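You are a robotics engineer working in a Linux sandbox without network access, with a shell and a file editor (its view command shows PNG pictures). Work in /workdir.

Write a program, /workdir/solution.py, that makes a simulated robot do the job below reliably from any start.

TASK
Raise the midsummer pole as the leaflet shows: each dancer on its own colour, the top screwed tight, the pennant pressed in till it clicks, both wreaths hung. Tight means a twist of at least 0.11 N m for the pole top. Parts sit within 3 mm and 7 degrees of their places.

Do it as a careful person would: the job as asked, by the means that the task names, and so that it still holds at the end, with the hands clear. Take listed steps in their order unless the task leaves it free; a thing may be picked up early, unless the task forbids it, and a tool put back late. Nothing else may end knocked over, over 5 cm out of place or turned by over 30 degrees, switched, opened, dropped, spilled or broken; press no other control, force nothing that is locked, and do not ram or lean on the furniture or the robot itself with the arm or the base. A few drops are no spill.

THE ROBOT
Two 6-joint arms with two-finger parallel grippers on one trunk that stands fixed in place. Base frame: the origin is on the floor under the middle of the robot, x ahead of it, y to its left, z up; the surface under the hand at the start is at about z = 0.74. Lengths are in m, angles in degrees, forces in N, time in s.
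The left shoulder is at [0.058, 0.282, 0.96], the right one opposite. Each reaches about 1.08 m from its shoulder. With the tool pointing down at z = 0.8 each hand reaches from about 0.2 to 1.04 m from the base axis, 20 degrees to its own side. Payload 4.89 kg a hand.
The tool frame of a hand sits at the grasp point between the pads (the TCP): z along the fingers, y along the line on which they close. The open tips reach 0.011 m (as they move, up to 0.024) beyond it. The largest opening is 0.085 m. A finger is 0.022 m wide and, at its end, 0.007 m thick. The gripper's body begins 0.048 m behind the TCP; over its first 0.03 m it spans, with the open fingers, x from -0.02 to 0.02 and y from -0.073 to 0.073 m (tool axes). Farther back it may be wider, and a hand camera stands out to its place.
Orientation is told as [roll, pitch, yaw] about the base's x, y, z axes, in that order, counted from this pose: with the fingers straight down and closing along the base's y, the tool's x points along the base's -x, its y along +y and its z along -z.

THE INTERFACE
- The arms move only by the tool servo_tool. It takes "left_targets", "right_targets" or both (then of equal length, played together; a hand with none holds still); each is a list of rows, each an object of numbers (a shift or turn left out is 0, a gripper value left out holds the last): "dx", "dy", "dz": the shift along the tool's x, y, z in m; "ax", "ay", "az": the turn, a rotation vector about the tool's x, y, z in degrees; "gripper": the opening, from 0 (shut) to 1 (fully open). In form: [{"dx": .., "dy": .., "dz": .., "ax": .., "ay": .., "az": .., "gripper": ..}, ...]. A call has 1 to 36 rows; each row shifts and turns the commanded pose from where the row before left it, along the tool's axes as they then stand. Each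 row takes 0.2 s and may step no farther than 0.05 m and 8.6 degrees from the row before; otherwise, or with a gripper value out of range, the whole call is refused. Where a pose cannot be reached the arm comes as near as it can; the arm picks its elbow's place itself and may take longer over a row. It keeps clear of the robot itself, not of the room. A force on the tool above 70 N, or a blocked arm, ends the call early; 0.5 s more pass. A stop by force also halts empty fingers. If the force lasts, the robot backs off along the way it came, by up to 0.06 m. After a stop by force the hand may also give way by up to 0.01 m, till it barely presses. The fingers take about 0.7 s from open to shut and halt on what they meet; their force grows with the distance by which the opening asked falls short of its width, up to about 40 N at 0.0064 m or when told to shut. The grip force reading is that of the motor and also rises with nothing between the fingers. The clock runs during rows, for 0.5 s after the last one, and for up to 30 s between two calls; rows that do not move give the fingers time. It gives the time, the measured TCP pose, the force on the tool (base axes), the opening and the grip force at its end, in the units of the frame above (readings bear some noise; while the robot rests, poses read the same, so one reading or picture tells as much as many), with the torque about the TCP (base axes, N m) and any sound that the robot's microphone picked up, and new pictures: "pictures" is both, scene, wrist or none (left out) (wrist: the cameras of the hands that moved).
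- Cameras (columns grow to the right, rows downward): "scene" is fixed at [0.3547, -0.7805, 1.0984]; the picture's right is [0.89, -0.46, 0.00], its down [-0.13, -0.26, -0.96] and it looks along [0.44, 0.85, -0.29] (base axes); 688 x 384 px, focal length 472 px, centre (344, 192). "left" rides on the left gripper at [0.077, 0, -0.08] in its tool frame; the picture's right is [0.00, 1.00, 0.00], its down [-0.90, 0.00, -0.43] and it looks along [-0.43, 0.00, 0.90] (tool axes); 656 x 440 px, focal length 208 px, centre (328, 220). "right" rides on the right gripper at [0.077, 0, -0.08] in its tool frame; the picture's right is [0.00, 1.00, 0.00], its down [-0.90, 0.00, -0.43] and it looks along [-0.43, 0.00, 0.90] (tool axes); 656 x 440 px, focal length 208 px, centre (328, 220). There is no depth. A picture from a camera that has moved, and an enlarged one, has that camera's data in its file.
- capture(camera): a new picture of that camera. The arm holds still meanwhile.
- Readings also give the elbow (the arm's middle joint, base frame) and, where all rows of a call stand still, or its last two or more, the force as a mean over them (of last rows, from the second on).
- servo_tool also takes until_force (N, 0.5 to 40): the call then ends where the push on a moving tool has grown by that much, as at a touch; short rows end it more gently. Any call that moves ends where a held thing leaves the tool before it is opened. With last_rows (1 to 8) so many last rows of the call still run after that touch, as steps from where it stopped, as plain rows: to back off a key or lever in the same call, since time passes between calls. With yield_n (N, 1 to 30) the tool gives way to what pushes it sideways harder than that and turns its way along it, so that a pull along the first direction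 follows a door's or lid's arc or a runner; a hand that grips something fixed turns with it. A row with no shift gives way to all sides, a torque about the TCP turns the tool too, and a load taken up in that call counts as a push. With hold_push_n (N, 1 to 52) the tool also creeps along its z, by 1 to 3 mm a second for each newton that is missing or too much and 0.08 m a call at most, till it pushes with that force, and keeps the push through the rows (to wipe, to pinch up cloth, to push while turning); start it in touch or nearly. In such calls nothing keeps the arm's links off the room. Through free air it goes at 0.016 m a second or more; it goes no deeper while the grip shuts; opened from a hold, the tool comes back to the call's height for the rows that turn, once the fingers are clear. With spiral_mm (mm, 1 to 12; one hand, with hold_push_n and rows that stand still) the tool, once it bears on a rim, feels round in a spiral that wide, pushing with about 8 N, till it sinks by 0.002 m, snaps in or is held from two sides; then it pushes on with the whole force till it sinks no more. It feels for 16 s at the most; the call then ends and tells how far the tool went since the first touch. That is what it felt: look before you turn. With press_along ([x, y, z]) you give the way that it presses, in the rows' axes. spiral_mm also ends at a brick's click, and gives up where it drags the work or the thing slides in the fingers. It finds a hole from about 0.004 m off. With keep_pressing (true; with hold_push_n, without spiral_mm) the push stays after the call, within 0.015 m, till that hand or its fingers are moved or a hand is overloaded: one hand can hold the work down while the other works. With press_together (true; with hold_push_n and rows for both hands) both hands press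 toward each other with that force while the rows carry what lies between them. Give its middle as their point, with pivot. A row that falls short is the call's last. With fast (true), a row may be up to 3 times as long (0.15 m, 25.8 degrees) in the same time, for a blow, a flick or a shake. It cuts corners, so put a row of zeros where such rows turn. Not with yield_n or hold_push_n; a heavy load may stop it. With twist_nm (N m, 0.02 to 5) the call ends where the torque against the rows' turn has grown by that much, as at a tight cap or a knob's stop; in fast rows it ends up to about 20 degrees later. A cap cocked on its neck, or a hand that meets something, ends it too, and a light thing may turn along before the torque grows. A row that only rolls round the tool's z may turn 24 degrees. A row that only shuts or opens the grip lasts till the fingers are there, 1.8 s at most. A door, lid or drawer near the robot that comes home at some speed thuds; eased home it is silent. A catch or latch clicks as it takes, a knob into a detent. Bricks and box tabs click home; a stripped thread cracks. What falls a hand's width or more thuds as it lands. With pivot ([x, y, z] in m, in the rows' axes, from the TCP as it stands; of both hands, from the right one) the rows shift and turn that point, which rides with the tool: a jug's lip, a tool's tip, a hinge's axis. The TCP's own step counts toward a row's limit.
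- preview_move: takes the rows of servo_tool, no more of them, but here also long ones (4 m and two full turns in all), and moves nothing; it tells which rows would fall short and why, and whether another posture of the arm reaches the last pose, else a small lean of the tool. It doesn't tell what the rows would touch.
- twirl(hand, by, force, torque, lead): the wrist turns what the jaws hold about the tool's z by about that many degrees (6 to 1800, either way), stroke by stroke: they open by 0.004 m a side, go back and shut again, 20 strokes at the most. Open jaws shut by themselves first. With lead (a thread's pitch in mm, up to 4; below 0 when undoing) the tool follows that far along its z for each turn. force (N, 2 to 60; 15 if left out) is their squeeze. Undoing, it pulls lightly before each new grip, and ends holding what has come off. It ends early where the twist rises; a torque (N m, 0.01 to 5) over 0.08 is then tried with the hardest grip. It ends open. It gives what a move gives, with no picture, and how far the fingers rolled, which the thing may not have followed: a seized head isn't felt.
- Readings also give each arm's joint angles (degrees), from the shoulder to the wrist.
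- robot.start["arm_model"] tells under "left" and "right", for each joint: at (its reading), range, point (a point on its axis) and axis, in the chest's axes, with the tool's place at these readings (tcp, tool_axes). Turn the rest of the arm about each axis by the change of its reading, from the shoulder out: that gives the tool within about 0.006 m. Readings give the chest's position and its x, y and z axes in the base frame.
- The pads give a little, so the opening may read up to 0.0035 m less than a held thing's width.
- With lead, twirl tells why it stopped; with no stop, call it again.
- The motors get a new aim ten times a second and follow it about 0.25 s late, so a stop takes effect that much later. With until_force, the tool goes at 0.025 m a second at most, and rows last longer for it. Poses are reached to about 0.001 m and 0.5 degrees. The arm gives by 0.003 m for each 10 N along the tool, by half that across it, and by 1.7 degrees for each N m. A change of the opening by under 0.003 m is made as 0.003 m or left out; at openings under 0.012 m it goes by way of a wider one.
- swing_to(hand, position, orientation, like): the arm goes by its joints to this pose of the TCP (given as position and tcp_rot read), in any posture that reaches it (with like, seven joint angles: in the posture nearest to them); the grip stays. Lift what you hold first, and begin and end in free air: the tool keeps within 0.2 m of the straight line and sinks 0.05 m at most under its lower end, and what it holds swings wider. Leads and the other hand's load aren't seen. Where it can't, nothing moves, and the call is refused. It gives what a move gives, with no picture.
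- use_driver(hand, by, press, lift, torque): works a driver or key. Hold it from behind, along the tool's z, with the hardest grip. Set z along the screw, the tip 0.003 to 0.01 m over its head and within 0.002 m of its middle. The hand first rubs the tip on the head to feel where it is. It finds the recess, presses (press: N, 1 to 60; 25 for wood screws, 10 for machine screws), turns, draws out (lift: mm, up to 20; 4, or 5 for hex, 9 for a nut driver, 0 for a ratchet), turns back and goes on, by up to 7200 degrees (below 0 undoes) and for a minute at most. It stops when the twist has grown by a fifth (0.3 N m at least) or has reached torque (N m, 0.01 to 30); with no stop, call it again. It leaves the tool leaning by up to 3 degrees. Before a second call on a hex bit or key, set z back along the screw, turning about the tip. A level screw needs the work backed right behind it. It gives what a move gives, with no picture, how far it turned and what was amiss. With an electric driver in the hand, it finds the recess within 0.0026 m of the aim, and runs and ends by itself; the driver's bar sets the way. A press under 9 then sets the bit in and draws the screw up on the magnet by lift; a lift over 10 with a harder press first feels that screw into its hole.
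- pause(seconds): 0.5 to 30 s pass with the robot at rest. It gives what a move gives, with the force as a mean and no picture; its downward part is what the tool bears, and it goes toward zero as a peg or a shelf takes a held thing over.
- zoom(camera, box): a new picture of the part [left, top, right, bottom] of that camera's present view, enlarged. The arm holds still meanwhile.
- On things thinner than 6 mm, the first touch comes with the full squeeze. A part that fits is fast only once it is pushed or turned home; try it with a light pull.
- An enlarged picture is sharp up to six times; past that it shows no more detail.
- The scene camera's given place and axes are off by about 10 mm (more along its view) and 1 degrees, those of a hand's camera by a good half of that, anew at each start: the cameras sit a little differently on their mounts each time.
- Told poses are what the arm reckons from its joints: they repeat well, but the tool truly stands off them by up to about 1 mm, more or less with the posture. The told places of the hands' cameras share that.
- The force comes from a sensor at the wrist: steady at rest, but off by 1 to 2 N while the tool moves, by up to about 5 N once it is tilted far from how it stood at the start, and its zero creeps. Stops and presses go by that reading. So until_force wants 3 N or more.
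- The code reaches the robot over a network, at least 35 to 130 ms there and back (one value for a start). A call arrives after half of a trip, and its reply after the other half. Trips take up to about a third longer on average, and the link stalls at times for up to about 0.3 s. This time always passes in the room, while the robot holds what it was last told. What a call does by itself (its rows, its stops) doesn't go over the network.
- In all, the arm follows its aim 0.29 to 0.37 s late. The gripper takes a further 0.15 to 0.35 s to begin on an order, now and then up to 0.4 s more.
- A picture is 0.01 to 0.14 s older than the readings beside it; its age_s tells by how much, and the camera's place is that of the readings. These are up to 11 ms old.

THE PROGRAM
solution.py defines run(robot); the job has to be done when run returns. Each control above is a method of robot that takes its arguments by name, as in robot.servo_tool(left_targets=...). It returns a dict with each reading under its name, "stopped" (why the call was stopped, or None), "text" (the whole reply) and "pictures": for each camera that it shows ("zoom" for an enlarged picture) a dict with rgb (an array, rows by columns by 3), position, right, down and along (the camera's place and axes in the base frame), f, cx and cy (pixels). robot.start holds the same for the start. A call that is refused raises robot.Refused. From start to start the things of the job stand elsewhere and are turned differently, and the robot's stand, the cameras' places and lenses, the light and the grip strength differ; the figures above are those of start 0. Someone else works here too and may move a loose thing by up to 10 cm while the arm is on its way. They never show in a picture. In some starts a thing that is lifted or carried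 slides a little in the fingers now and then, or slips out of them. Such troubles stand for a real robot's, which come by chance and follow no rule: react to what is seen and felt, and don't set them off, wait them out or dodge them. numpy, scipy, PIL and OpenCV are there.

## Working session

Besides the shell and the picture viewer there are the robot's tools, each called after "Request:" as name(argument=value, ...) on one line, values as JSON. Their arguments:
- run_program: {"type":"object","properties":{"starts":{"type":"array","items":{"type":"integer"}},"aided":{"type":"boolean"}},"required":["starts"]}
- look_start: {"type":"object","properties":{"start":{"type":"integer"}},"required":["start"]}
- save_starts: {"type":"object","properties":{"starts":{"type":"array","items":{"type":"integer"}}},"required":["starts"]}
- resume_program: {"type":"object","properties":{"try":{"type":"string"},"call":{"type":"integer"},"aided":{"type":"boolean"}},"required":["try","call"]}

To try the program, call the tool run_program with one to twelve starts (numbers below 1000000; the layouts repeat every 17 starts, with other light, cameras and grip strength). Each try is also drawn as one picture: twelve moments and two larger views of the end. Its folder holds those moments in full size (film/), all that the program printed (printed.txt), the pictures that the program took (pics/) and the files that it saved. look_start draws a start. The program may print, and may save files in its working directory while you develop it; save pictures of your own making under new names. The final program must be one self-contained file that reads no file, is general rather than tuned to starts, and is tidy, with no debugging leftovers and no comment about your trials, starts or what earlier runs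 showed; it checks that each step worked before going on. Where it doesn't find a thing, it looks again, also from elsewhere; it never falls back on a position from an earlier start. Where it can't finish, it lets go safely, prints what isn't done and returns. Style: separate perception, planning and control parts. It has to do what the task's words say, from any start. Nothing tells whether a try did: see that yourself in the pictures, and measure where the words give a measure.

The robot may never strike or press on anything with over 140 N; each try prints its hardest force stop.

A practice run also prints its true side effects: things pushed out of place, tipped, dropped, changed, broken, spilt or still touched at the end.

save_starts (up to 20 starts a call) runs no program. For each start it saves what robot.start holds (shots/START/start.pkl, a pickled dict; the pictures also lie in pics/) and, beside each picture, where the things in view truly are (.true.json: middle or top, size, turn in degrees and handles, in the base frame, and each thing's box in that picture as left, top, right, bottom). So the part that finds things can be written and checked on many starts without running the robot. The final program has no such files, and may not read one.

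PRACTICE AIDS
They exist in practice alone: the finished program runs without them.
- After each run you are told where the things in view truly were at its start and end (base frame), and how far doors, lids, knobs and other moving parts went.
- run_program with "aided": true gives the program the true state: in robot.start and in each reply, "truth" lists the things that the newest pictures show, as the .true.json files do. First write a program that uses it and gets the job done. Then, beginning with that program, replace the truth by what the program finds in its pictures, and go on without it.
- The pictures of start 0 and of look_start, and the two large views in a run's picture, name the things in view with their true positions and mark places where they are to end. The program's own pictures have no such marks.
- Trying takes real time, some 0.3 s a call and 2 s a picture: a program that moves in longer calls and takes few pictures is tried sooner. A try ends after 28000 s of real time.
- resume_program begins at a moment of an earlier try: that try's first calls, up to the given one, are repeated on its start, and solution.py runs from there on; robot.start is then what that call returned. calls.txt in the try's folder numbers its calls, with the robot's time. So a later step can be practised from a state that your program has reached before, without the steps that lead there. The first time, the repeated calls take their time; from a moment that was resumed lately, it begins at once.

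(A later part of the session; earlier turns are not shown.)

```bash
cd /workdir; cat src/d_vision.py
```

```text
# =============================================================================
# PERCEPTION: pictures, colours, and the fitting of models to pictures
# =============================================================================
# Each paint as (log red/green, log blue/green, log brightness) against the table top, and its spread.
SHADES = np.array([
    [(-0.34, -0.33, -0.62), (0.14, 0.17, 0.55)],    # green
    [(-0.40, -0.29, -0.88), (0.19, 0.20, 0.55)],    # leaf
    [(0.08, -0.15, -0.12), (0.07, 0.12, 0.35)],     # wood
    [(0.18, -0.66, -0.50), (0.16, 0.38, 0.55)],     # brass
    [(-0.20, -0.20, -1.80), (0.35, 0.35, 0.65)],    # dark
    [(0.15, -0.09, -0.08), (0.09, 0.13, 0.35)],     # skin
    [(1.00, -0.03, -0.78), (0.32, 0.25, 0.45)],     # red
    [(-0.44, 0.58, -0.72), (0.27, 0.22, 0.45)],     # blue
    [(0.16, -1.00, -0.32), (0.12, 0.38, 0.38)],     # yellow
    [(0.29, 0.70, -0.68), (0.18, 0.24, 0.45)],      # purple
    [(-0.02, 0.06, 0.03), (0.06, 0.08, 0.34)],      # white
    [(0.32, -0.30, -0.65), (0.14, 0.20, 0.45)],     # brown
    [(-0.10, 0.17, -1.26), (0.16, 0.22, 0.55)],     # slate
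    [(0.00, 0.00, -9.00), (0.10, 0.10, 0.10)],      # hidden
])


def shade_of(rgb):
    """Colours that are already divided by the table's colour, as shades."""
    logs = np.log(np.maximum(rgb, 0) + 0.04)
    bright = np.log(np.maximum(rgb.mean(axis=-1), 0) + 0.04)
    return np.stack([logs[..., 0] - logs[..., 1], logs[..., 2] - logs[..., 1], bright], axis=-1)


def likeness(shade, paint, gloom=0.0):
    """From 0 to 1: how well a shade goes with a paint (an index, or an array of them) that may lie in gloom."""
    miss = shade - SHADES[paint, 0]
    miss[..., 2] -= np.clip(miss[..., 2], -gloom, 0)
    return np.exp(-0.5 * np.maximum(((miss / SHADES[paint, 1]) ** 2).sum(axis=-1) - 2.0, 0))


def tint_of(rgb):
    """How a colour stands out from the table top and its shadows; strong colours are toned down."""
    tint = shade_of(rgb)
    tint[..., 2] = 0.35 * np.minimum(tint[..., 2] + 0.25, 0)
    return tint / np.sqrt(np.linalg.norm(tint, axis=-1, keepdims=True) + 0.15)


def paint_colours(paints):
    """The colours of paints against the table top; -1 is the table itself."""
    shade = np.where(np.asarray(paints)[..., None] < 0, 0.0, SHADES[paints, 0])
    rgb = np.exp(shade[..., [0, 2, 1]] * [1, 0, 1])
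    return np.maximum(rgb / rgb.mean(axis=-1, keepdims=True) * np.exp(shade[..., 2:]) - 0.04, 0)


def exposure(rgb):
    """How bright the table top comes out in a picture that is divided by its usual colour."""
    shade = shade_of(rgb[::6, ::6])
    plain = (np.abs(shade[..., 0]) < 0.08) & (np.abs(shade[..., 1]) < 0.1) & (shade[..., 2] > -0.7)
    return float(np.clip(np.exp(np.median(shade[plain][:, 2])), 0.7, 1.4)) if plain.mean() > 0.1 else 1.0


class View:
    """A picture with the pose of the camera that took it."""

    def __init__(self, picture, camera, table_colour):
        self.rgb = np.asarray(picture["rgb"], np.float32)[..., :3] / np.asarray(table_colour, np.float32)
        self.rgb /= exposure(self.rgb)
        self.f = picture["f"]
        self.middle = np.array([picture["cx"], picture["cy"]])
        self.size = np.array(self.rgb.shape[1::-1])
        self.camera = camera
        self.side, self.tool = None, None       # the hand that bears the camera, and its pose
        self.in_hand = []           # (model, pose) of its fingers and of what they hold
        self.screens = []           # (model, pose) of all things that may hide what is sought
        self.gloom = 0.0            # how much darker than in the open what is sought may be (log)
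        self.blurred, self.tints, self.explained = {}, None, 0

    @property
    def eye(self):
        return self.camera[:3, 3]

    def project(self, points):
        """Pixels and depths of points in the base frame."""
        local = (np.asarray(points) - self.eye) @ self.camera[:3, :3]
        return self.f * local[..., :2] / np.maximum(local[..., 2:], 1e-3) + self.middle, local[..., 2]

    def rays(self, pixels):
        flat = (np.asarray(pixels, float) - self.middle) / self.f
        return np.concatenate([flat, np.ones_like(flat[..., :1])], axis=-1) @ self.camera[:3, :3].T

    def on_level(self, pixels, height):
        """Where the rays through pixels meet a level plane."""
        rays = self.rays(pixels)
        return self.eye + rays * ((height - self.eye[2]) / np.minimum(rays[..., 2:], -1e-3))

    def within(self, pixels, margin=1.0):
        return ((pixels > margin) & (pixels < self.size - margin)).all(axis=-1)

    def colours(self, pixels, blur=0.0):
        blur = round(blur * 2) / 2
        if blur not in self.blurred:
            self.blurred[blur] = cv2.GaussianBlur(self.rgb, (0, 0), blur) if blur else self.rgb
        image = self.blurred[blur]
        spot = np.clip(pixels - 0.5, 0, self.size - 1.001)
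        col, row = spot[..., 0].astype(int), spot[..., 1].astype(int)
        u, v = (spot[..., 0] - col)[..., None], (spot[..., 1] - row)[..., None]
        return ((image[row, col] * (1 - u) + image[row, col + 1] * u) * (1 - v)
                + (image[row + 1, col] * (1 - u) + image[row + 1, col + 1] * u) * v)


def cast(view, things, pixels):
    """Depth and paint of the nearest of the posed models at each pixel (inf and -1 where there is none)."""
    depths, paints = np.full(len(pixels), np.inf), np.full(len(pixels), -1)
    for model, frame in things:
        spots, depth = view.project(apply(frame, model.points))
        if not len(pixels) or (spots.min(axis=0) > pixels.max(axis=0)).any() or (spots.max(axis=0) < pixels.min(axis=0)).any():
            continue
        facing = ((apply(inverse(frame), view.eye) - model.middles) * model.normals).sum(axis=1) > 0
        shown = np.flatnonzero(facing & (depth[model.faces] > 0.004).all(axis=1))
        corners = spots[model.faces[shown]]
        low, high = corners.min(axis=1), corners.max(axis=1)
        u, v = pixels[:, :1], pixels[:, 1:]
        pixel, face = np.nonzero((u >= low[:, 0]) & (u <= high[:, 0]) & (v >= low[:, 1]) & (v <= high[:, 1]))
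        to = corners[face] - pixels[pixel, None]
        ahead, behind = np.roll(to, -1, axis=1), np.roll(to, 1, axis=1)
        shares = ahead[..., 0] * behind[..., 1] - ahead[..., 1] * behind[..., 0]
        total = shares.sum(axis=1, keepdims=True)
        shares = shares / np.where(np.abs(total) < 1e-9, np.nan, total)
        hit = (shares >= -1e-6).all(axis=1)
        pixel, face = pixel[hit], shown[face[hit]]
        found = 1 / (shares[hit] / depth[model.faces[face]]).sum(axis=1)
        nearer = np.flatnonzero(found < depths[pixel])
        nearer = nearer[np.argsort(-found[nearer])]
        depths[pixel[nearer]], paints[pixel[nearer]] = found[nearer], model.paints[face[nearer]]
    return depths, paints


def outline(view, model, frame, count=260):
    """Visible points on the model's outlines and colour borders.

    Gives the points (model frame), their pixels, the outward normals there and the paints within and without."""
    facing = ((apply(inverse(frame), view.eye) - model.middles) * model.normals).sum(axis=1) > 0
    one, other = model.edge_faces.T
    border = facing[one] & facing[other] & ((model.paints[one] != model.paints[other]) | (one == other))
    edges = np.flatnonzero((facing[one] != facing[other]) | border)
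    ends = model.points[model.edges[edges]]
    spots, _ = view.project(apply(frame, ends))
    along = spots[:, 1] - spots[:, 0]
    lengths = np.linalg.norm(along, axis=1) * view.within(spots, -0.5 * view.size.max()).any(axis=1) + 1e-9
    count = int(np.clip(lengths.sum() / 2, 1, count))
    marks = (np.arange(count) + 0.5) / count * lengths.sum()
    which = np.searchsorted(np.cumsum(lengths), marks)
    share = 1 - (np.cumsum(lengths)[which] - marks) / lengths[which]
    points = ends[which, 0] + share[:, None] * (ends[which, 1] - ends[which, 0])
    pixels, depths = view.project(apply(frame, points))
    normals = along[which, ::-1] * [1, -1] / lengths[which, None]
    step = 0.00035 * view.f / np.maximum(depths, 0.01)[:, None] * normals
    hits, paints = cast(view, [(model, frame)], np.vstack([pixels - step, pixels + step]))
    hits, paints = hits.reshape(2, -1), paints.reshape(2, -1)
    flip = np.abs(hits[1] - depths) < np.abs(hits[0] - depths)
    normals[flip] *= -1
    inner, outer = np.where(flip, paints[::-1], paints)
    good = (inner != outer) & (inner >= 0) & (hits.min(axis=0) > depths - 0.004) & view.within(pixels, 3)
    good &= (inner != PAINT["hidden"]) & (outer != PAINT["hidden"]) & (depths > 0.02)
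    if view.screens:
        around = np.vstack([pixels + 0.0015 * view.f / np.maximum(depths, 0.01)[:, None] * way
                            for way in ((1, 0), (-1, 0), (0, 1), (0, -1))])
        good &= cast(view, view.screens, around)[0].reshape(4, -1).min(axis=0) > depths + 0.004
    return points[good], pixels[good], normals[good], inner[good], outer[good]


def find_edges(view, pixels, normals, inner, outer, reach):
    """Seeks, along each normal, the step between the two paints. Gives offsets (px) and their merits."""
    stride = max(0.5, reach / 12)
    side = 5 if stride < 0.75 else 3
    count = int(np.ceil(reach / stride)) + side
    offsets = np.arange(-count, count + 1) * stride
    spots = pixels[:, None] + offsets[None, :, None] * normals[:, None]
    tangents = (normals[:, ::-1] * [1, -1])[:, None] * max(1.0, stride)
    profile = sum(view.colours(spots + way * tangents, 0.5 * stride if stride > 1 else 0) for way in (-1, 0, 1)) / 3
    windows = np.lib.stride_tricks.sliding_window_view(profile, 2 * side + 1, axis=1)
    before, after = windows[..., :side // 2 + 1].mean(axis=-1), windows[..., -(side // 2 + 1):].mean(axis=-1)
    shade_in, shade_out = shade_of(before), shade_of(after)
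    contrast = np.linalg.norm((shade_in - shade_out) * [2.5, 2.5, 1.0], axis=-1)
    across = unit_rows(before - after)
    slope = ((windows[..., side - 1] - windows[..., side + 1]) * across).sum(axis=-1)
    merit = likeness(shade_in, inner[:, None], view.gloom) * (1.3 - likeness(shade_out, inner[:, None], view.gloom))
    merit *= np.where(outer[:, None] < 0, 1.0, likeness(shade_out, outer[:, None], view.gloom))
    merit *= contrast / (contrast + 0.35) * view.within(spots[:, side:-side])
    centres = offsets[side:-side]
    sharp = np.sqrt(np.clip(slope / np.maximum(np.linalg.norm(before - after, axis=-1), 0.08), 0, 1))
    best = np.argmax(merit * sharp * np.exp(-0.5 * (centres / reach) ** 2), axis=1)
    rows = np.arange(len(best))
    fall = -np.diff(np.einsum("nck,nc->nk", windows[rows, best], across[rows, best]), axis=1)
    fall = np.maximum(fall - 0.3 * fall.max(axis=1, keepdims=True), 0) + 1e-9
    fine = (fall * (np.arange(2 * side) - side + 0.5)).sum(axis=1) / fall.sum(axis=1) * stride
    return centres[best] + fine, merit[rows, best]


def unit_rows(vectors):
    return vectors / np.maximum(np.linalg.norm(vectors, axis=-1, keepdims=True), 1e-9)


def match(view, model, frame, reach):
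    """Model points, the edge pixels found for them within reach (m), normals and merits."""
    points, pixels, normals, inner, outer = outline(view, model, frame)
    if not len(points):
        return points, pixels, normals, np.zeros(0)
    scale = view.f / max(view.project(apply(frame, points))[1].mean(), 0.02)
    offsets, merits = find_edges(view, pixels, normals, inner, outer, max(1.5, reach * scale))
    return points, pixels + offsets[:, None] * normals, normals, np.where(merits > 0.08, merits, 0)


class Fit:
    """A model's pose, the share of its outline that was found in place, and how much the pictures resemble it."""

    def __init__(self, frame, support, score):
        self.frame, self.support, self.score = frame, support, score


def fit(views, model, frame, spread, reaches=(0.006, 0.003, 0.0015, 0.0008, 0.0005), axes=np.eye(3), pivot=None,
        spin=0.0):
    """Fits the model's pose to the views.

    spread says how far the pose may be off: three shifts (m) and three turns (degrees) along axes, about pivot.
    spin is a further turn about the model's own z."""
    pivot = apply(frame, model.centre) if pivot is None else pivot
    spread = np.maximum(np.r_[spread[:3], np.radians(spread[3:]), np.radians(spin)], 1e-7)
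    change, now, support = np.zeros(7), frame, 0.0
    for reach in reaches:
        matches = [(view, *match(view, model, now, reach)) for view in views]
        if sum(np.count_nonzero(found[-1]) for found in matches) < 8:
            return Fit(now, 0.0, 0.0)
        for _ in range(4):
            slopes, misses, merits, slack = [], [], [], []
            for view, points, edges, normals, merit in matches:
                world = apply(now, points)
                pixels, depths = view.project(world)
                pull = np.c_[normals, -(normals * (pixels - view.middle)).sum(axis=1) / view.f] @ view.camera[:3, :3].T
                slopes.append(np.c_[pull @ axes, np.cross(world - pivot - axes @ change[:3], pull) @ axes,
                                    np.cross(world - now[:3, 3], pull) @ now[:3, 2]])
                misses.append(((edges - pixels) * normals).sum(axis=1) * depths / view.f)
                merits.append(merit)
                slack.append(np.maximum(0.4 * reach, 0.5 * depths / view.f))
            slopes, misses, merits, slack = map(np.concatenate, (slopes, misses, merits, slack))
            weights = merits / (1 + (misses / slack) ** 2) ** 2 / (2 * slack) ** 2
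            normal = slopes.T @ (slopes * weights[:, None]) + np.diag(spread ** -2)
            change += np.linalg.solve(normal, slopes.T @ (weights * misses) - change / spread ** 2)
            now = shifted(turned(frame, turn(np.degrees(axes @ change[3:6])), pivot), axes @ change[:3])
            now = now @ pose(rot=turn(Z, np.degrees(change[6])))
        support = np.mean((merits > 0) & (np.abs(misses) < np.maximum(1.6 * slack, 0.0004)))
    return Fit(now, float(support), resemblance(views, model, now))


def resemblance(views, model, frame):
    """Up to 1: how well the model explains what stands out from the known things; nan if it is out of sight."""
    agree = total = seen = 0.0
    for view in views:
        pixels, depths = view.project(apply(frame, model.points))
        if depths.min() < 0.02:
            continue
        scale = view.f / depths.mean()
        low, high = np.clip([pixels.min(axis=0) - 0.005 * scale, pixels.max(axis=0) + 0.005 * scale], 0, view.size)
        step = max(0.001 * scale, 1.0, np.sqrt(np.prod(high - low) / 4000))
        grid = np.stack(np.meshgrid(*(np.arange(a, b, step) for a, b in zip(low, high))), axis=-1)
        if min(grid.shape[:2]) < 4:
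            continue
        depth, paint, other_depth, other_paint = (out.reshape(grid.shape[:2]) for things in ([(model, frame)], view.screens)
                                                  for out in cast(view, things, grid.reshape(-1, 2)))
        shows = depth < other_depth + 0.001
        shows &= np.isfinite(depth)
        both = np.where(shows, paint, other_paint)
        margin = np.ones((2 * int(0.003 * scale / step + 1) + 1,) * 2)
        used = (cv2.dilate(shows.astype(np.uint8), margin) > 0) & (shows | ~np.isfinite(depth))
        used &= cv2.dilate((both == PAINT["hidden"]).astype(np.uint8), np.ones((3, 3))) == 0
        drawn, known = (tint_of(cv2.GaussianBlur(paint_colours(paints), (0, 0), max(0.7, 1.2 / step)))
                        for paints in (both, np.where(shows & (other_paint == PAINT["hidden"]), -1, other_paint)))
        drawn, shown = (drawn - known)[used], (tint_of(view.colours(grid, min(0.6 * step, 4))) - known)[used]
        area = (step / scale) ** 2
        agree += 2 * area * (drawn * shown).sum()
        total += area * (drawn ** 2 + shown ** 2).sum()
        seen = max(seen, area * (used & shows).sum())
    return agree / total if seen > 0.04 * model.areas.sum() else np.nan


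def blank_known(view):
    """Works out the view's tints, and blanks them where they are those of the known things."""
    if view.tints is None:
        view.tints = tint_of(cv2.GaussianBlur(view.rgb, (0, 0), 0.7))
    for model, frame in view.screens[view.explained:]:
        pixels = view.project(apply(frame, model.points))[0]
        low, high = np.clip([pixels.min(axis=0) - 3, pixels.max(axis=0) + 3], 0, view.size).astype(int)
        if (high - low).min() > 3:
            grid = np.stack(np.meshgrid(*(np.arange(a, b, 2) + 1.0 for a, b in zip(low, high))), axis=-1)
            paints = np.concatenate([cast(view, [(model, frame)], part)[1] for part in
                                     np.array_split(grid.reshape(-1, 2), grid.size // 8000 + 1)]).reshape(grid.shape[:2])
            tints = view.tints[low[1]:high[1], low[0]:high[0]]
            for paint in np.unique(paints[paints >= 0]):
                where = cv2.dilate(np.kron(paints == paint, np.ones((2, 2))).astype(np.uint8), np.ones((5, 5))) > 0
                alike = tints @ unit(tint_of(paint_colours(paint))) > 0.8 * np.linalg.norm(tints, axis=-1)
                tints[where[:len(tints), :tints.shape[1]] & (alike | (paint == PAINT["hidden"]))] = 0
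    view.explained = len(view.screens)


def probes(model, rest, count):
    """A few spots of each paint of a resting model, and some just off its surface: points, normals, paints."""
    points, normals = apply(rest, model.spots), model.normals[model.spot_faces] @ rest[:3, :3].T
    paints = model.paints[model.spot_faces]
    usable = (normals[:, 2] > -0.4) & (paints != PAINT["hidden"])
    weights = np.cumsum(usable / np.sqrt(np.bincount(paints)[paints]))
    on = np.searchsorted(weights, (np.arange(count) + 0.5) / count * weights[-1])
    beside = points + 0.004 * normals
    off = np.flatnonzero(usable & (normals[:, 2] < 0.7) & (cKDTree(points).query(beside)[0] > 0.0035))
    off = off[np.linspace(0, len(off) - 1, min(count // 2, len(off))).astype(int)]
    return np.r_[points[on], beside[off]], normals[np.r_[on, off]], np.r_[paints[on], np.full(len(off), -1)]


def agreement(view, points, normals, paints, places, yaws):
    """A quick resemblance, from probes alone, for many places and yaws at once."""
    turns = Rotation.from_euler("z", yaws[:, None], degrees=True).as_matrix()
    pixels = view.project(places[:, None] + points @ turns.transpose(0, 2, 1))[0]
    facing = np.einsum("nk,nkd->nd", unit_rows(view.eye - places - points.mean(axis=0) * Z), turns) @ normals.T
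    weights = np.maximum(np.where(paints < 0, 1.5 - 3 * np.abs(facing), facing), 0)
    col, row = np.moveaxis(np.clip(pixels, 0, view.size - 1).astype(int), -1, 0)
    shown, drawn = view.tints[row, col] * view.within(pixels)[..., None], tint_of(paint_colours(paints))
    agree = np.einsum("nk,nkd,kd->n", weights, shown, drawn)
    return 2 * agree / (np.einsum("nk,nkd,nkd->n", weights, shown, shown) + weights @ (drawn ** 2).sum(axis=1) + 1e-6)


def best_by_cell(places, scores, cell, each, count):
    """Indices of the best scores, with only so many from each cell of the table."""
    cells = np.round(places[:, :2] / cell) @ [1, 1e4]
    order = np.lexsort((-scores, cells))
    order = order[np.arange(len(order)) - np.searchsorted(cells[order], cells[order]) < each]
    return order[np.argsort(-scores[order])[:count]]


def proposals(view, model, rest, key, allowed, grain):
    """Poses, with their quick scores, that put a spot of the key paint on a pixel of about that colour."""
    keyed = np.flatnonzero(model.paints[model.spot_faces] == PAINT[key])
    points = apply(rest, model.spots[keyed])
    anchor = points[np.argmax(model.normals[model.spot_faces[keyed]] @ rest[2, :3] + 20 * points[:, 2])]
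    sought = tint_of(paint_colours(PAINT[key]))
    along = view.tints @ unit(sought)
    like = (along > 0.45 * norm(sought)) & (along > 0.85 * np.linalg.norm(view.tints, axis=-1))
    ground = view.on_level(np.argwhere(like)[:, ::-1] + 0.5, anchor[2])
    ground = ground[np.unique(np.round(ground[:, :2] / grain) @ [1, 1e4], return_index=True)[1]]
    ground = ground[allowed(ground)]
    if not len(ground):
        return []
    steps = int(np.clip(1.2 * np.pi * np.linalg.norm(apply(rest, model.points)[:, :2], axis=1).max() / grain, 8, 90))
    circle = np.arange(steps) * 360 / steps
    places = (ground[:, None] - np.array([turn(Z, yaw) @ anchor for yaw in circle])).reshape(-1, 3)
    yaws = np.tile(circle, len(ground))
    for count, each, keep in ((20, 60, 2500), (160, 2, 40)):
        probed = probes(model, rest, count)
        scores = np.concatenate([agreement(view, *probed, places[at:at + 5000], yaws[at:at + 5000])
                                 for at in range(0, len(places), 5000)])
        best = best_by_cell(places, scores, 5 * grain, each, keep)
        places, yaws, scores = places[best], yaws[best], scores[best]
    return [(score, pose(place, turn(Z, yaw)) @ rest) for score, place, yaw in zip(scores, places, yaws)]


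def distinct(model, entries, spacing, count):
    """The best of the (score, pose) entries, leaving out those that are close to a better one."""
    kept, marks = [], np.zeros((0, 8, 3))
    for score, frame in sorted(entries, key=lambda entry: -entry[0]):
        mark = apply(frame, model.spots[::len(model.spots) // 8][:8])
        if len(kept) < count and (np.linalg.norm(marks - mark, axis=-1).max(axis=-1) > spacing).all():
            kept.append((score, frame))
            marks = np.vstack([marks, mark[None]])
    return kept


def search(views, model, rests, key, allowed, grain=0.003):
    """The likeliest poses, best first, of a model that rests in one of the given ways and may be turned at will."""
    for view in views:
        blank_known(view)
    entries = [entry for view, rest in itertools.product(views, rests)
               for entry in proposals(view, model, rest, key, allowed, grain)]
    entries = distinct(model, entries, grain, 400)
    places = np.array([apply(frame, model.centre) for _, frame in entries]).reshape(-1, 3)
    chosen = best_by_cell(places, np.array([score for score, _ in entries]), 15 * grain, 4, 30)
    entries = [(np.nan_to_num(resemblance(views, model, entries[index][1])), entries[index][1]) for index in chosen]
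    return distinct(model, entries, 4 * grain, 8)
```

```bash
cd /workdir; cat src/e_plan.py
```

```text
# =============================================================================
# PLANNING: what the arms reach, where they pass freely, how each part is carried
# =============================================================================
SIDES = {"left": 1, "right": -1}
UPPER_ARM, FOREARM, WRIST_ASIDE, WRIST, HAND = 0.425, 0.392, 0.134, 0.1, 0.242
JOINT_RANGES = np.array([(-110, 110), (-60, 105), (14, 150), (-55, 265), (-62, 62), (-171, 171)])
LINK_RADII = np.array([0.06, 0.06, 0.058, 0.05])        # with a margin
CORNERS = np.array(list(itertools.product((0, 1), repeat=3)))
OPEN = 0.085
ROOMY, TIGHT = 0.009, 0.0008                            # clearance on the way, and at the work itself

Carry = namedtuple("Carry", "cost side grip goal spare")    # spare: how much wider than the part the fingers open


def other_side(side):
    return "left" if side == "right" else "right"


def shoulder(side):
    return np.array([0.06, 0.42 * SIDES[side], 0.96])


def joints_for(side, tool):
    """The joint angles for a tool pose, or None if it is out of easy reach."""
    along = tool[:3, 2]
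    wrist = tool[:3, 3] - HAND * along - shoulder(side)
    if norm(wrist[:2]) < 0.2:
        return None
    swing = heading(wrist) + np.degrees(np.arcsin(SIDES[side] * WRIST_ASIDE / norm(wrist[:2])))
    ahead, aside = level(swing), level(swing + 90)
    cock, lean = np.arcsin(np.clip(along @ aside, -1, 1)), np.arctan2(along @ ahead, -along[2])
    out, up = wrist @ ahead - WRIST * np.cos(lean), wrist[2] - WRIST * np.sin(lean)
    bend = np.arccos(np.clip((out ** 2 + up ** 2 - UPPER_ARM ** 2 - FOREARM ** 2) / (2 * UPPER_ARM * FOREARM), -1, 1))
    lift = np.arctan2(out, up) - np.arctan2(FOREARM * np.sin(bend), UPPER_ARM + FOREARM * np.cos(bend))
    link = np.cos(lean) * ahead + np.sin(lean) * Z
    roll = np.arctan2(link @ tool[:3, 1], -link @ tool[:3, 0])
    joints = np.r_[swing, np.degrees([lift, bend, lift + bend + lean, cock, roll])]
    return joints if ((joints > JOINT_RANGES[:, 0]) & (joints < JOINT_RANGES[:, 1])).all() else None


def arm_at(side, joints):
    """The tool's pose at these joint angles, and the two ends of each link near it."""
    swing, lift, bend, pitch, cock, roll = joints
    plane = turn(Z, swing)
    elbow = shoulder(side) + UPPER_ARM * plane @ turn(Y, lift)[:, 2]
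    knuckle = elbow + FOREARM * plane @ turn(Y, lift + bend)[:, 2]
    wrist_axes = plane @ turn(Y, lift + bend - pitch)
    link, inward = wrist_axes[:, 0], -SIDES[side] * plane[:, 1]
    bracket = knuckle + WRIST_ASIDE * inward
    wrist = bracket + WRIST * link
    rot = wrist_axes @ turn(X, cock) @ DOWN @ turn(Z, roll)
    links = [(elbow, knuckle), (knuckle - 0.02 * inward, bracket), (bracket - 0.01 * link, wrist),
             (wrist - 0.015 * rot[:, 2], wrist + 0.09 * rot[:, 2])]
    return pose(wrist + HAND * rot[:, 2], rot), np.array(links)


def hand_boxes(width):
    """The half of the hand on the tool's +y side, as (low corner, high corner) of boxes."""
    half, tip = width / 2, tip_reach(width)
    return np.array([
        [(-0.011, half, tip - 0.037), (0.011, half + 0.007, tip)],
        [(-0.011, half, tip - 0.037), (0.011, half + 0.0135, tip - 0.005)],
        [(-0.018, half, tip - 0.050), (0.018, half + 0.024, tip - 0.030)],
        [(-0.020, half, -0.062), (0.020, half + 0.034, tip - 0.038)],
        [(-0.021, 0, -0.100), (0.021, 0.076, -0.052)],
        [(-0.040, 0, -0.150), (0.040, 0.042, -0.075)],
        [(0.030, 0, -0.128), (0.101, 0.026, -0.079)],
        [(-0.059, 0, -0.124), (0.0, 0.021, -0.082)]])


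def box_points(boxes):
    """The corners of each box of the hand, and of its mirror image."""
    points = (boxes[:, :1] + CORNERS * (boxes[:, 1:] - boxes[:, :1])).reshape(-1, 3)
    return np.vstack([points, points * (1, -1, 1)])


def parked(side):
    return pose((0.55, 0.42 * SIDES[side], 1.12), tool_axes(0, 10))


class Scene:
    """Where the things are believed to be."""

    def __init__(self):
        self.frames = {}
        self.fitted = []            # the parts that sit in their places
        self.finished = set()       # those of them that have had their last touch: turned, tightened or pressed
        self.failures = []          # the grips that have been tried in vain
        self.stays = {side: parked(side) for side in SIDES}     # where each hand is while the other works
        self.table, self.edge = 0.74, 0.6
        self.rooms = {}

    def forget(self, name):
        """Gives up the place of a thing, and of all that sits on it."""
        self.frames.pop(name, None)
        self.fitted, self.finished = [other for other in self.fitted if other != name], self.finished - {name}
        for other in self.fitted:
            if PARTS[other].parent == name:
                self.forget(other)

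    def in_rack(self, name):
        return name in ("pole", "pennant") and self.frames[name][2, 2] > 0.9 and not self.near_seat(name)

    def has_seat(self, name):
        return PARTS[name].parent in ["foot"] + self.fitted

    def near_seat(self, name):
        return self.has_seat(name) and gap(self.frames[name], self.seats(name)[0][0])[0] < 0.025

    def others(self, *names):
        return [(PARTS[name].model, frame) for name, frame in self.frames.items() if name not in names]

    def room(self, side, *left_out):
        """The free space for that arm; it is worked out anew only when something has changed."""
        frames = [frame for _, frame in self.others(*left_out)] + [self.stays[other_side(side)]]
        key = side, self.table, np.round(frames, 4).tobytes()
        if key not in self.rooms:
            if len(self.rooms) > 40:
                self.rooms.clear()
            self.rooms[key] = Room(self, side, left_out)
        return self.rooms[key]

    def seats(self, name):
        """The poses in which a part sits in its place, and the direction in which it goes there."""
        part = PARTS[name]
        parent = self.frames[part.parent]
        if name == "pennant":
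            parent = pose(parent[:3, 3], axes_from(parent[:3, 2], self.frames["foot"][:3, 1]))
        if name in WREATHS and parent[1, 0] * SIDES[name.split()[0]] < 0:
            parent = parent @ pose(rot=turn(Z, 180))
        return [parent @ part.seat @ twin for twin in part.twins], -parent[:3, 0 if name in WREATHS else 2]

    def copy(self):
        scene = Scene()
        vars(scene).update(vars(self), frames=dict(self.frames), fitted=list(self.fitted), stays=dict(self.stays))
        return scene

    def before(self, name):
        """The scene as it will be when it is this part's turn."""
        scene = self.copy()
        for earlier in ORDER[:ORDER.index(name)] * (name not in DANCERS):
            if earlier not in scene.fitted:
                scene.frames[earlier] = scene.seats(earlier)[0][0]
                scene.fitted.append(earlier)
        return scene

    def move_foot(self, frame):
        """Puts the foot there, with all that sits on it."""
        change = frame @ inverse(self.frames["foot"])
        for name in ["foot"] + self.fitted:
            self.frames[name] = change @ self.frames[name]


class Room:
    """The free space for one arm, with some things left out of account."""

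    def __init__(self, scene, side, left_out):
        self.side, self.table, self.edge = side, scene.table, scene.edge
        clouds = [(apply(frame, model.cloud), model.grain) for model, frame in scene.others(*left_out)]
        tool = scene.stays[other_side(side)]
        clouds.append((apply(tool, box_points(hand_boxes(0.02))), 0.012))
        joints = joints_for(other_side(side), tool)
        if joints is not None:
            clouds += [(np.linspace(*ends, 8), 0.05) for ends in arm_at(other_side(side), joints)[1]]
        self.tree = cKDTree(np.vstack([points for points, _ in clouds]))
        self.points = np.ascontiguousarray(self.tree.data.T, np.float32)
        self.radii = np.concatenate([np.full(len(points), radius, np.float32) for points, radius in clouds])
        self.costs = {}

    def ball_gap(self, middles, radius):
        distances, nearest = self.tree.query(middles, distance_upper_bound=np.max(radius) + 0.06)
        return (distances - radius - self.radii[nearest % len(self.radii)]).min()

    def gaps(self, joints, width, load=None):
        """How far arm, hand and load (points in the tool's frame) stay from the things, and from the table."""
        tool, links = arm_at(self.side, joints)
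        boxes = hand_boxes(width)
        local = np.float32(tool[:3, :3].T) @ (self.points - np.float32(tool[:3, 3:]))
        local[1] = np.abs(local[1])
        near = np.flatnonzero((local[1] < 0.095) & (np.abs(local[0] - 0.02) < 0.1) & (np.abs(local[2] + 0.06) < 0.11))
        local, (low, high) = local[:, None, near], np.float32(boxes.transpose(1, 2, 0)[..., None])
        outside = np.maximum(np.maximum(low - local, local - high), 0) ** 2
        things = (np.sqrt((outside[0] + outside[1] + outside[2]).min(axis=0)) - self.radii[near]).min(initial=0.02)
        balls = np.vstack([links[0, 0] + np.arange(0.3, 1, 0.1)[:, None] * (links[0, 1] - links[0, 0]),
                           *(links[1:, 0] + share * (links[1:, 1] - links[1:, 0]) for share in (0, 0.25, 0.5, 0.75, 1))])
        radii = np.r_[np.full(7, LINK_RADII[0]), np.tile(LINK_RADII[1:], 5)]
        things = min(things, self.ball_gap(balls, radii))
        over = np.maximum([self.edge - balls[:, 0], balls[:, 2] - self.table], 0)
        table = min((np.hypot(*over) - radii).min(), apply(tool, box_points(boxes))[:, 2].min() - self.table)
        if load is not None:
            load = apply(tool, load)
            things, table = min(things, self.ball_gap(load, 0.002)), min(table, load[:, 2].min() - self.table)
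        return things, table

    def cost(self, tool, width):
        """How unwelcome a pose is for work: inf if it is out of reach or touches something."""
        if tool[2, 2] > 0.2 or tool[2, 3] < self.table:
            return np.inf
        key = (np.round(tool[:3], 4) + 0.0).tobytes(), width
        if key not in self.costs:
            joints = joints_for(self.side, tool)
            things, table = (0, 0) if joints is None else self.gaps(joints, width)
            self.costs[key] = np.inf
            if min(things, table) > TIGHT:
                slack = np.minimum(joints - JOINT_RANGES[:, 0], JOINT_RANGES[:, 1] - joints)
                self.costs[key] = (4 * max(0, 1 - things / 0.012) ** 2 + 2 * (np.maximum(0, 1 - slack / 18) ** 2).sum()
                                   + abs(joints[5]) / 300)
        return self.costs[key]

    def cost_along(self, tool, shift, width):
        """The worst cost on a straight move from that pose."""
        worst = 0.0
        for share in (0, 1, 0.3, 0.6):
            worst = max(worst, self.cost(shifted(tool, share * shift), width)) if worst < np.inf else worst
        return worst

    def reachable(self, tool):
        """Joint angles for the pose, drawn toward the shoulder as far as need be."""
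        inward = unit((shoulder(self.side) - tool[:3, 3]) * (1, 1, 0))
        options = (joints_for(self.side, shifted(tool, pull * inward)) for pull in np.arange(0, 0.3, 0.02))
        return next((joints for joints in options if joints is not None), None)

    def leg(self, start, end, width, load, margin):
        """Joint angles, closely spaced, that take the TCP about straight from start to end; None if that is not free."""
        knots = [start, end]
        for _ in range(2):
            for index in range(len(knots) - 1, 0, -1):
                middle = (knots[index - 1] + knots[index]) / 2
                places = [arm_at(self.side, joints)[0][:3, 3] for joints in knots[index - 1:index + 1]]
                better = joints_for(self.side, pose(np.mean(places, axis=0), arm_at(self.side, middle)[0][:3, :3]))
                knots.insert(index, middle if better is None or np.abs(better - middle).max() > 30 else better)
                if min(self.gaps(knots[index], width, load)) < margin:
                    return None
        moved, turning = gap(arm_at(self.side, start)[0], arm_at(self.side, end)[0])
        count = int(max(moved + 0.002 * turning, 0.002 * abs(end[5] - start[5])) / 0.045) + 1
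        way = [a + (b - a) * step / count for a, b in zip(knots, knots[1:]) for step in range(1, count + 1)]
        return way if all(min(self.gaps(joints, width, load)) > margin for joints in way) else None

    def route(self, start, goal, width, load=None, floor=0.08):
        """A low, free way between two poses, as a few legs, each a list of poses; None if there is none."""
        ends = self.reachable(start), joints_for(self.side, goal)
        if ends[0] is None or ends[1] is None:
            return None
        margins = [min(ROOMY, min(self.gaps(joints, width, load)) - MM) for joints in ends]
        margin = max(min(margins), 0.004)

        @functools.lru_cache(None)
        def way_out(end, height, step):
            tool = (start, goal)[end]
            via = self.reachable(shifted(tool, np.r_[step, max(height - tool[2, 3], 0)]))
            return None if via is None else self.leg(ends[end], via, width, load, margins[end])

        def effort(option):
            nearest = min(start[0, 3] + option[1][0], goal[0, 3] + option[2][0])
            off_table = load is not None and nearest < self.edge + 0.05
            return option[0] + norm(option[1]) + norm(option[2]) + 0.3 * off_table

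        def ways_across(first, last):
            """Straight over; or first, while turning, to a corner that lies beside the last pose."""
            yield [self.leg(first, last, width, load, margin)]
            here, there = (arm_at(self.side, joints)[0] for joints in (first, last))
            corner = self.reachable(shifted(there, 0.9 * (here[1, 3] - there[1, 3]) * Y))
            final = None if corner is None else self.leg(corner, last, width, load, margin)
            yield [final and self.leg(first, corner, width, load, margin), final]

        low, high = sorted(tool[2, 3] + max(0, floor - self.gaps(joints, width, load)[1])
                           for tool, joints in zip((start, goal), ends))
        heights = [low, (low + high) / 2] + [high + rise for rise in (0, 0.02, 0.045, 0.08, 0.12, 0.17, 0.23, 0.3)]
        steps = [(0, 0), (-0.04, 0), (-0.16, 0)] + [tuple(0.07 * level(angle)[:2]) for angle in range(0, 360, 45)]
        for height, first, last in sorted(itertools.product(heights, steps, steps), key=effort):
            out, back = way_out(0, height, first), way_out(1, height, last)
            for across in ways_across(out[-1], back[-1]) if out and back else ():
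                if all(across):
                    return [[arm_at(self.side, joints)[0] for joints in leg]
                            for leg in (out, *across, back[-2::-1] + [ends[1]])]
        return None


def stand_off(name, grip):
    """How far the hand must draw back for its fingers to be well clear of the part."""
    behind = tip_reach(grip.width) - apply(inverse(grip.tool), PARTS[name].model.points)[:, 2]
    return float(np.clip(behind.max() + 0.014, 0.05, 0.085))


def lift_for(name):
    return PARTS[name].entry + 0.016 if name in ("pole", "pennant", "crossbar") else 0.03


def hover_for(name):
    """How far before its seat a part first halts: over the heads of the dancers, if it goes on the foot."""
    part = PARTS[name]
    return 0.086 - part.seat[2, 3] if part.parent == "foot" else part.entry + 0.025


def attempt_of(name, side, grip):
    return name, side, grip.tool.tobytes()


def taking_cost(room, name, frame, grip, lift=0.0):
    """The cost of taking a part by that grip, and the spare opening with which to come."""
    tool = frame @ grip.tool
    cost = room.cost_along(tool, lift * Z, grip.width)
    if cost == np.inf:
        return cost, 0.0
    back = -stand_off(name, grip) * tool[:3, 2]
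    return min((max(cost, room.cost_along(tool, back, min(grip.width + spare, OPEN))) + extra, spare)
               for spare, extra in ((0.016, 0), (0.008, 0.7)))


def putting_cost(room, name, goal, way, grip, hover):
    tool = goal @ grip.tool
    cost = room.cost_along(tool, -hover * way, grip.width)
    if cost == np.inf:
        return cost
    return max(cost, room.cost_along(tool, -stand_off(name, grip) * tool[:3, 2], min(grip.width + 0.008, OPEN)))


def best_carry(scene, name, frame, goals, limit):
    """The best way to take a part from frame, in a single grip, to one of the goals (None: to its seat)."""
    part, seated, best = PARTS[name], goals is None, None
    goals, way = scene.seats(name) if seated else (goals, -Z)
    grips, hover = (part.grips, hover_for(name)) if seated else (part.grips + part.spare_grips, 0.025)
    for side in SIDES:
        taking = scene.room(side, name, part.parent if scene.near_seat(name) else name)
        putting = scene.room(side, name, part.parent if seated else name)
        across = max(0.0, -2.0 * SIDES[side] * (frame[1, 3] + goals[0][1, 3]))
        for grip in sorted(grips, key=lambda grip: grip.cost):
            if grip.cost + across >= limit:
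                break
            cost, spare = taking_cost(taking, name, frame, grip, lift_for(name))
            cost += grip.cost + across + 1.5 * scene.failures.count(attempt_of(name, side, grip))
            for goal in goals:
                if cost < limit:
                    total = cost + putting_cost(putting, name, goal, way, grip, hover) + gap(frame, goal)[1] / 400
                    if total < limit:
                        best, limit = Carry(total, side, grip, goal, spare), total
    return best


def carry_home(scene, name, frame=None, limit=12.0):
    """The best way to take a part to its place in a single grip, when its turn has come."""
    scene = scene.before(name)
    frame = scene.frames[name] if frame is None else frame
    return best_carry(scene, name, frame, None, limit)


def free_spots(scene, name, site):
    """Places on the table, well clear of all else and of the foot's site, the handiest first."""
    taken = cKDTree(np.vstack([apply(frame, model.cloud)[:, :2] for model, frame in scene.others(name)]))
    spots = np.array(list(itertools.product(scene.edge + np.arange(0.08, 0.27, 0.03), np.arange(-0.3, 0.4, 0.03))))
    free = np.minimum(taken.query(spots)[0], np.linalg.norm(spots - site[:2], axis=1) - 0.11) - PARTS[name].model.radius
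    merit = 8 * np.minimum(free, 0.05) - np.abs(spots[:, 0] - site[0]) - 0.7 * np.abs(spots[:, 1] - site[1])
    merit -= 0.3 * np.linalg.norm(spots - scene.frames[name][:2, 3], axis=1)
    kept = []
    for index in np.argsort(-merit):
        if free[index] > 0.015 and all(norm(spots[index] - spot[:2]) > 0.07 for spot in kept):
            kept.append(np.r_[spots[index], scene.table])
    return kept


def carry_aside(scene, name, site=None):
    """A way to set a part down where it is easily taken on to its place, or, given a site, off the foot's way."""
    part, frame = PARTS[name], scene.frames[name]
    best = None
    if scene.in_rack(name):
        return None
    for rank, spot in enumerate(free_spots(scene, name, scene.frames["foot"][:3, 3] if site is None else site)[:6]):
        choices = [[pose(spot) @ resting(part.model) @ twin for twin in part.twins]] * part.round
        if frame[2, 2] < 0.9 or not part.round:
            choices += [[pose(spot) @ spin @ resting(part.model, frame[:3, :3])] for spin in spins(12)]
        for goals in choices:
            limit = (best.cost if best else 16.0) - 0.5 * rank
            first = best_carry(scene, name, frame, goals, limit)
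            then = first and (carry_home(scene, name, first.goal, limit - first.cost) if site is None else first)
            if then:
                best = first._replace(cost=first.cost + then.cost + 0.5 * rank)
    return best


def free_release(scene, side, name, tool, held):
    """A pose at which the held part, as it hangs, is a little over a free spot of the table."""
    then = scene.copy()
    then.frames[name] = tool @ held
    for spot in free_spots(then, name, scene.frames["foot"][:3, 3]):
        there = pose(spot + 0.02 * Z) @ resting(PARTS[name].model, then.frames[name][:3, :3]) @ inverse(held)
        for rise in (0, 0.02, 0.04):
            if scene.room(side).cost(shifted(there, rise * Z), OPEN / 2) < np.inf:
                return shifted(there, rise * Z)
    return parked(side)


def site_cost(scene, frame):
    """How ill a pose of the foot suits the work: the hands must reach over it, with the crossbar facing them."""
    place = frame[:3, 3]
    near, far = sorted(SIDES, key=lambda side: norm(shoulder(side) - scene.frames["rack"][:3, 3]))
    reach = max(norm((place - shoulder(near))[:2]) - 0.78, norm((place - shoulder(far))[:2]) - 0.83)
    askew = abs(wrap(heading(frame[:3, 0]) - 90, 180))
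    if reach > 0.035 or askew > 31 or not 0.105 < place[0] - scene.edge < 0.19:
        return np.inf
    return (max(reach, 0) / 0.03) ** 2 + (askew / 30) ** 2 + (max(0, scene.edge + 0.125 - place[0]) / 0.025) ** 2


def plan_site(scene):
    """Where to slide the foot, and the loose parts that are in the way of that."""
    frame, options = scene.frames["foot"], []
    clouds = {name: apply(there, PARTS[name].model.cloud)[::4, :2] for name, there in scene.frames.items()
              if name not in ["foot"] + scene.fitted}
    yaws = sorted(heading(frame[:3, 0]) + wrap(yaw - heading(frame[:3, 0]), 180) for yaw in range(60, 121, 10))
    for x, y in itertools.product(scene.edge + np.arange(0.11, 0.19, 0.01), np.arange(-0.2, 0.2, 0.01)):
        sites = [pose((x, y, frame[2, 3]), turn(Z, yaw)) for yaw in yaws]
        cost, site = min(((site_cost(scene, site) + gap(frame, site)[1] / 90, site) for site in sites),
                         key=lambda option: option[0])
        if cost < np.inf:
            way = cKDTree(np.linspace(frame[:2, 3], (x, y), 12))
            blockers = [name for name, cloud in clouds.items() if way.query(cloud)[0].min() < 0.075 + 0.008]
            for name, cloud in clouds.items():
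                wanted = 0.09 if name in FIXTURES else 0.03
                cost += 2 * np.clip(1 - (np.linalg.norm(cloud - (x, y), axis=1).min() - 0.075) / wanted, 0, 1) ** 2
            if not set(blockers) & {*FIXTURES, "pole", "pennant"}:
                options.append((cost + 6 * gap(frame, site)[0] + 3 * len(blockers), site, blockers))
    best = np.inf, None, []
    for cost, site, blockers in sorted(options, key=lambda option: option[0])[:60]:
        if cost < best[0]:
            then = scene.copy()
            then.move_foot(site)
            for name in {"pole", "pennant"} - set(scene.fitted):
                cost += max(0, (carry_home(then, name, limit=7) or [20])[0] - 3.3)
            best = min(best, (cost, site, blockers), key=lambda option: option[0])
    return best[1:]


def best_slide(scene, site):
    """The best hand and grip with which to slide the foot to the site: by two free pegs, or by the pole."""
    frame, options = scene.frames["foot"], []
    name, grips = ("pole", POLE_HOLDS) if "pole" in scene.fitted else ("foot", PARTS["foot"].grips)
    for side in SIDES:
        room = scene.room(side, "foot", name)
        for grip in grips:
            cost, spare = taking_cost(room, name, scene.frames[name], grip)
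            tool, joints = inverse(frame) @ scene.frames[name] @ grip.tool, []
            if cost < np.inf:
                way = [between(frame, site, share) @ tool for share in np.linspace(0, 1, 8)]
                cost += max(room.cost(step, min(grip.width + spare, OPEN)) for step in way)
                joints = [joints_for(side, step) for step in way]
            if cost < np.inf and np.abs(np.diff(joints, axis=0)).max() < 90:
                options.append(Carry(cost + grip.cost, side, grip, site, spare))
    return min(options, key=lambda carry: carry.cost, default=None)


def rolled(side, tool, roll):
    """The pose turned about its own z, so that the last joint stands at that angle; None if it is out of reach."""
    joints = joints_for(side, tool)
    joints = joints_for(side, tool @ pose(rot=turn(Z, 90))) if joints is None else joints
    return None if joints is None else arm_at(side, np.r_[joints[:5], roll])[0]


def best_screwing(scene):
    """The best hold on the pole that leaves the other hand free to turn the top; None if there is none."""
    tool, options = scene.frames["top"] @ SCREW_GRIP.tool, []
    for side in SIDES:
        room = scene.room(other_side(side), "pole")
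        holds = [(*taking_cost(room, "pole", scene.frames["pole"], grip), grip) for grip in POLE_HOLDS]
        turning = [rolled(side, tool, roll) for roll in range(-150, 151, 30)]
        for cost, spare, grip in sorted(holds, key=lambda hold: hold[0] + hold[2].cost)[:4]:
            if cost < np.inf and turning[0] is not None:
                then = scene.copy()
                then.stays[other_side(side)] = scene.frames["pole"] @ grip.tool
                free = then.room(side, "top", "pole", "crossbar")
                cost += grip.cost + max(free.cost_along(step, stand_off("top", SCREW_GRIP) * Z, 0.034) for step in turning)
                options.append(Carry(cost, other_side(side), grip, scene.frames["pole"], spare))
    return min((carry for carry in options if carry.cost < np.inf), key=lambda carry: carry.cost, default=None)


def best_press(scene, place):
    """The hand, and its pose, with which to press down at that place."""
    options = [(side, pose(place, tool_axes(yaw))) for side in SIDES for yaw in range(-90, 91, 30)]
    return min(options, key=lambda option: scene.room(option[0], "pennant").cost_along(option[1], 0.03 * Z, 0.03))


def outlook(scene, side, x, y, yaw):
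    """A free pose, high over that place or near it, from which to look at the table; None if there is none."""
    tools = (pose((x - back, y, z), tool_axes(yaw, 16)) for back in (0, 0.05, 0.1) for z in (1.1, 1.15))
    return next((tool for tool in tools if scene.room(side).cost_along(tool, -0.01 * Z, OPEN) < 2.5), None)


def viewpoint(point, yaw, lean, roll, distance):
    """A tool pose that shows the point clear of the fingers, looking along that yaw and lean, rolled about the ray."""
    ray = turn(Z, yaw) @ turn(Y, -lean) @ -Z
    rot = turn(ray, roll) @ tool_axes(yaw, lean - 13)
    return pose(point - distance * ray - rot @ CAMERA[:3, 3], rot)


def calibration_poses(scene, side, count=7):
    """Free poses that show the foot from directions as different as may be, in the order of the wrist's roll."""
    point, room, options = scene.frames["foot"][:3, 3], scene.room(side), []
    for yaw, lean, roll in itertools.product((0, 35, -35), (5, 18, 30, 42), range(-135, 136, 45)):
        tools = (viewpoint(point, heading(point - shoulder(side)) + yaw, lean, roll, distance)
                 for distance in np.arange(0.31, 0.5, 0.02))
        options += itertools.islice((tool for tool in tools if room.cost(shifted(tool, -0.01 * Z), OPEN) < 1.2), 1)
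    chosen = options[:1]
    while len(chosen) < min(count, len(options)):
        chosen.append(max(options, key=lambda tool: min(gap(tool, other)[1] + 2 * angle_between(tool[2, :3], other[2, :3])
                                                        for other in chosen)))
    return sorted(chosen, key=lambda tool: joints_for(side, tool)[5])
```

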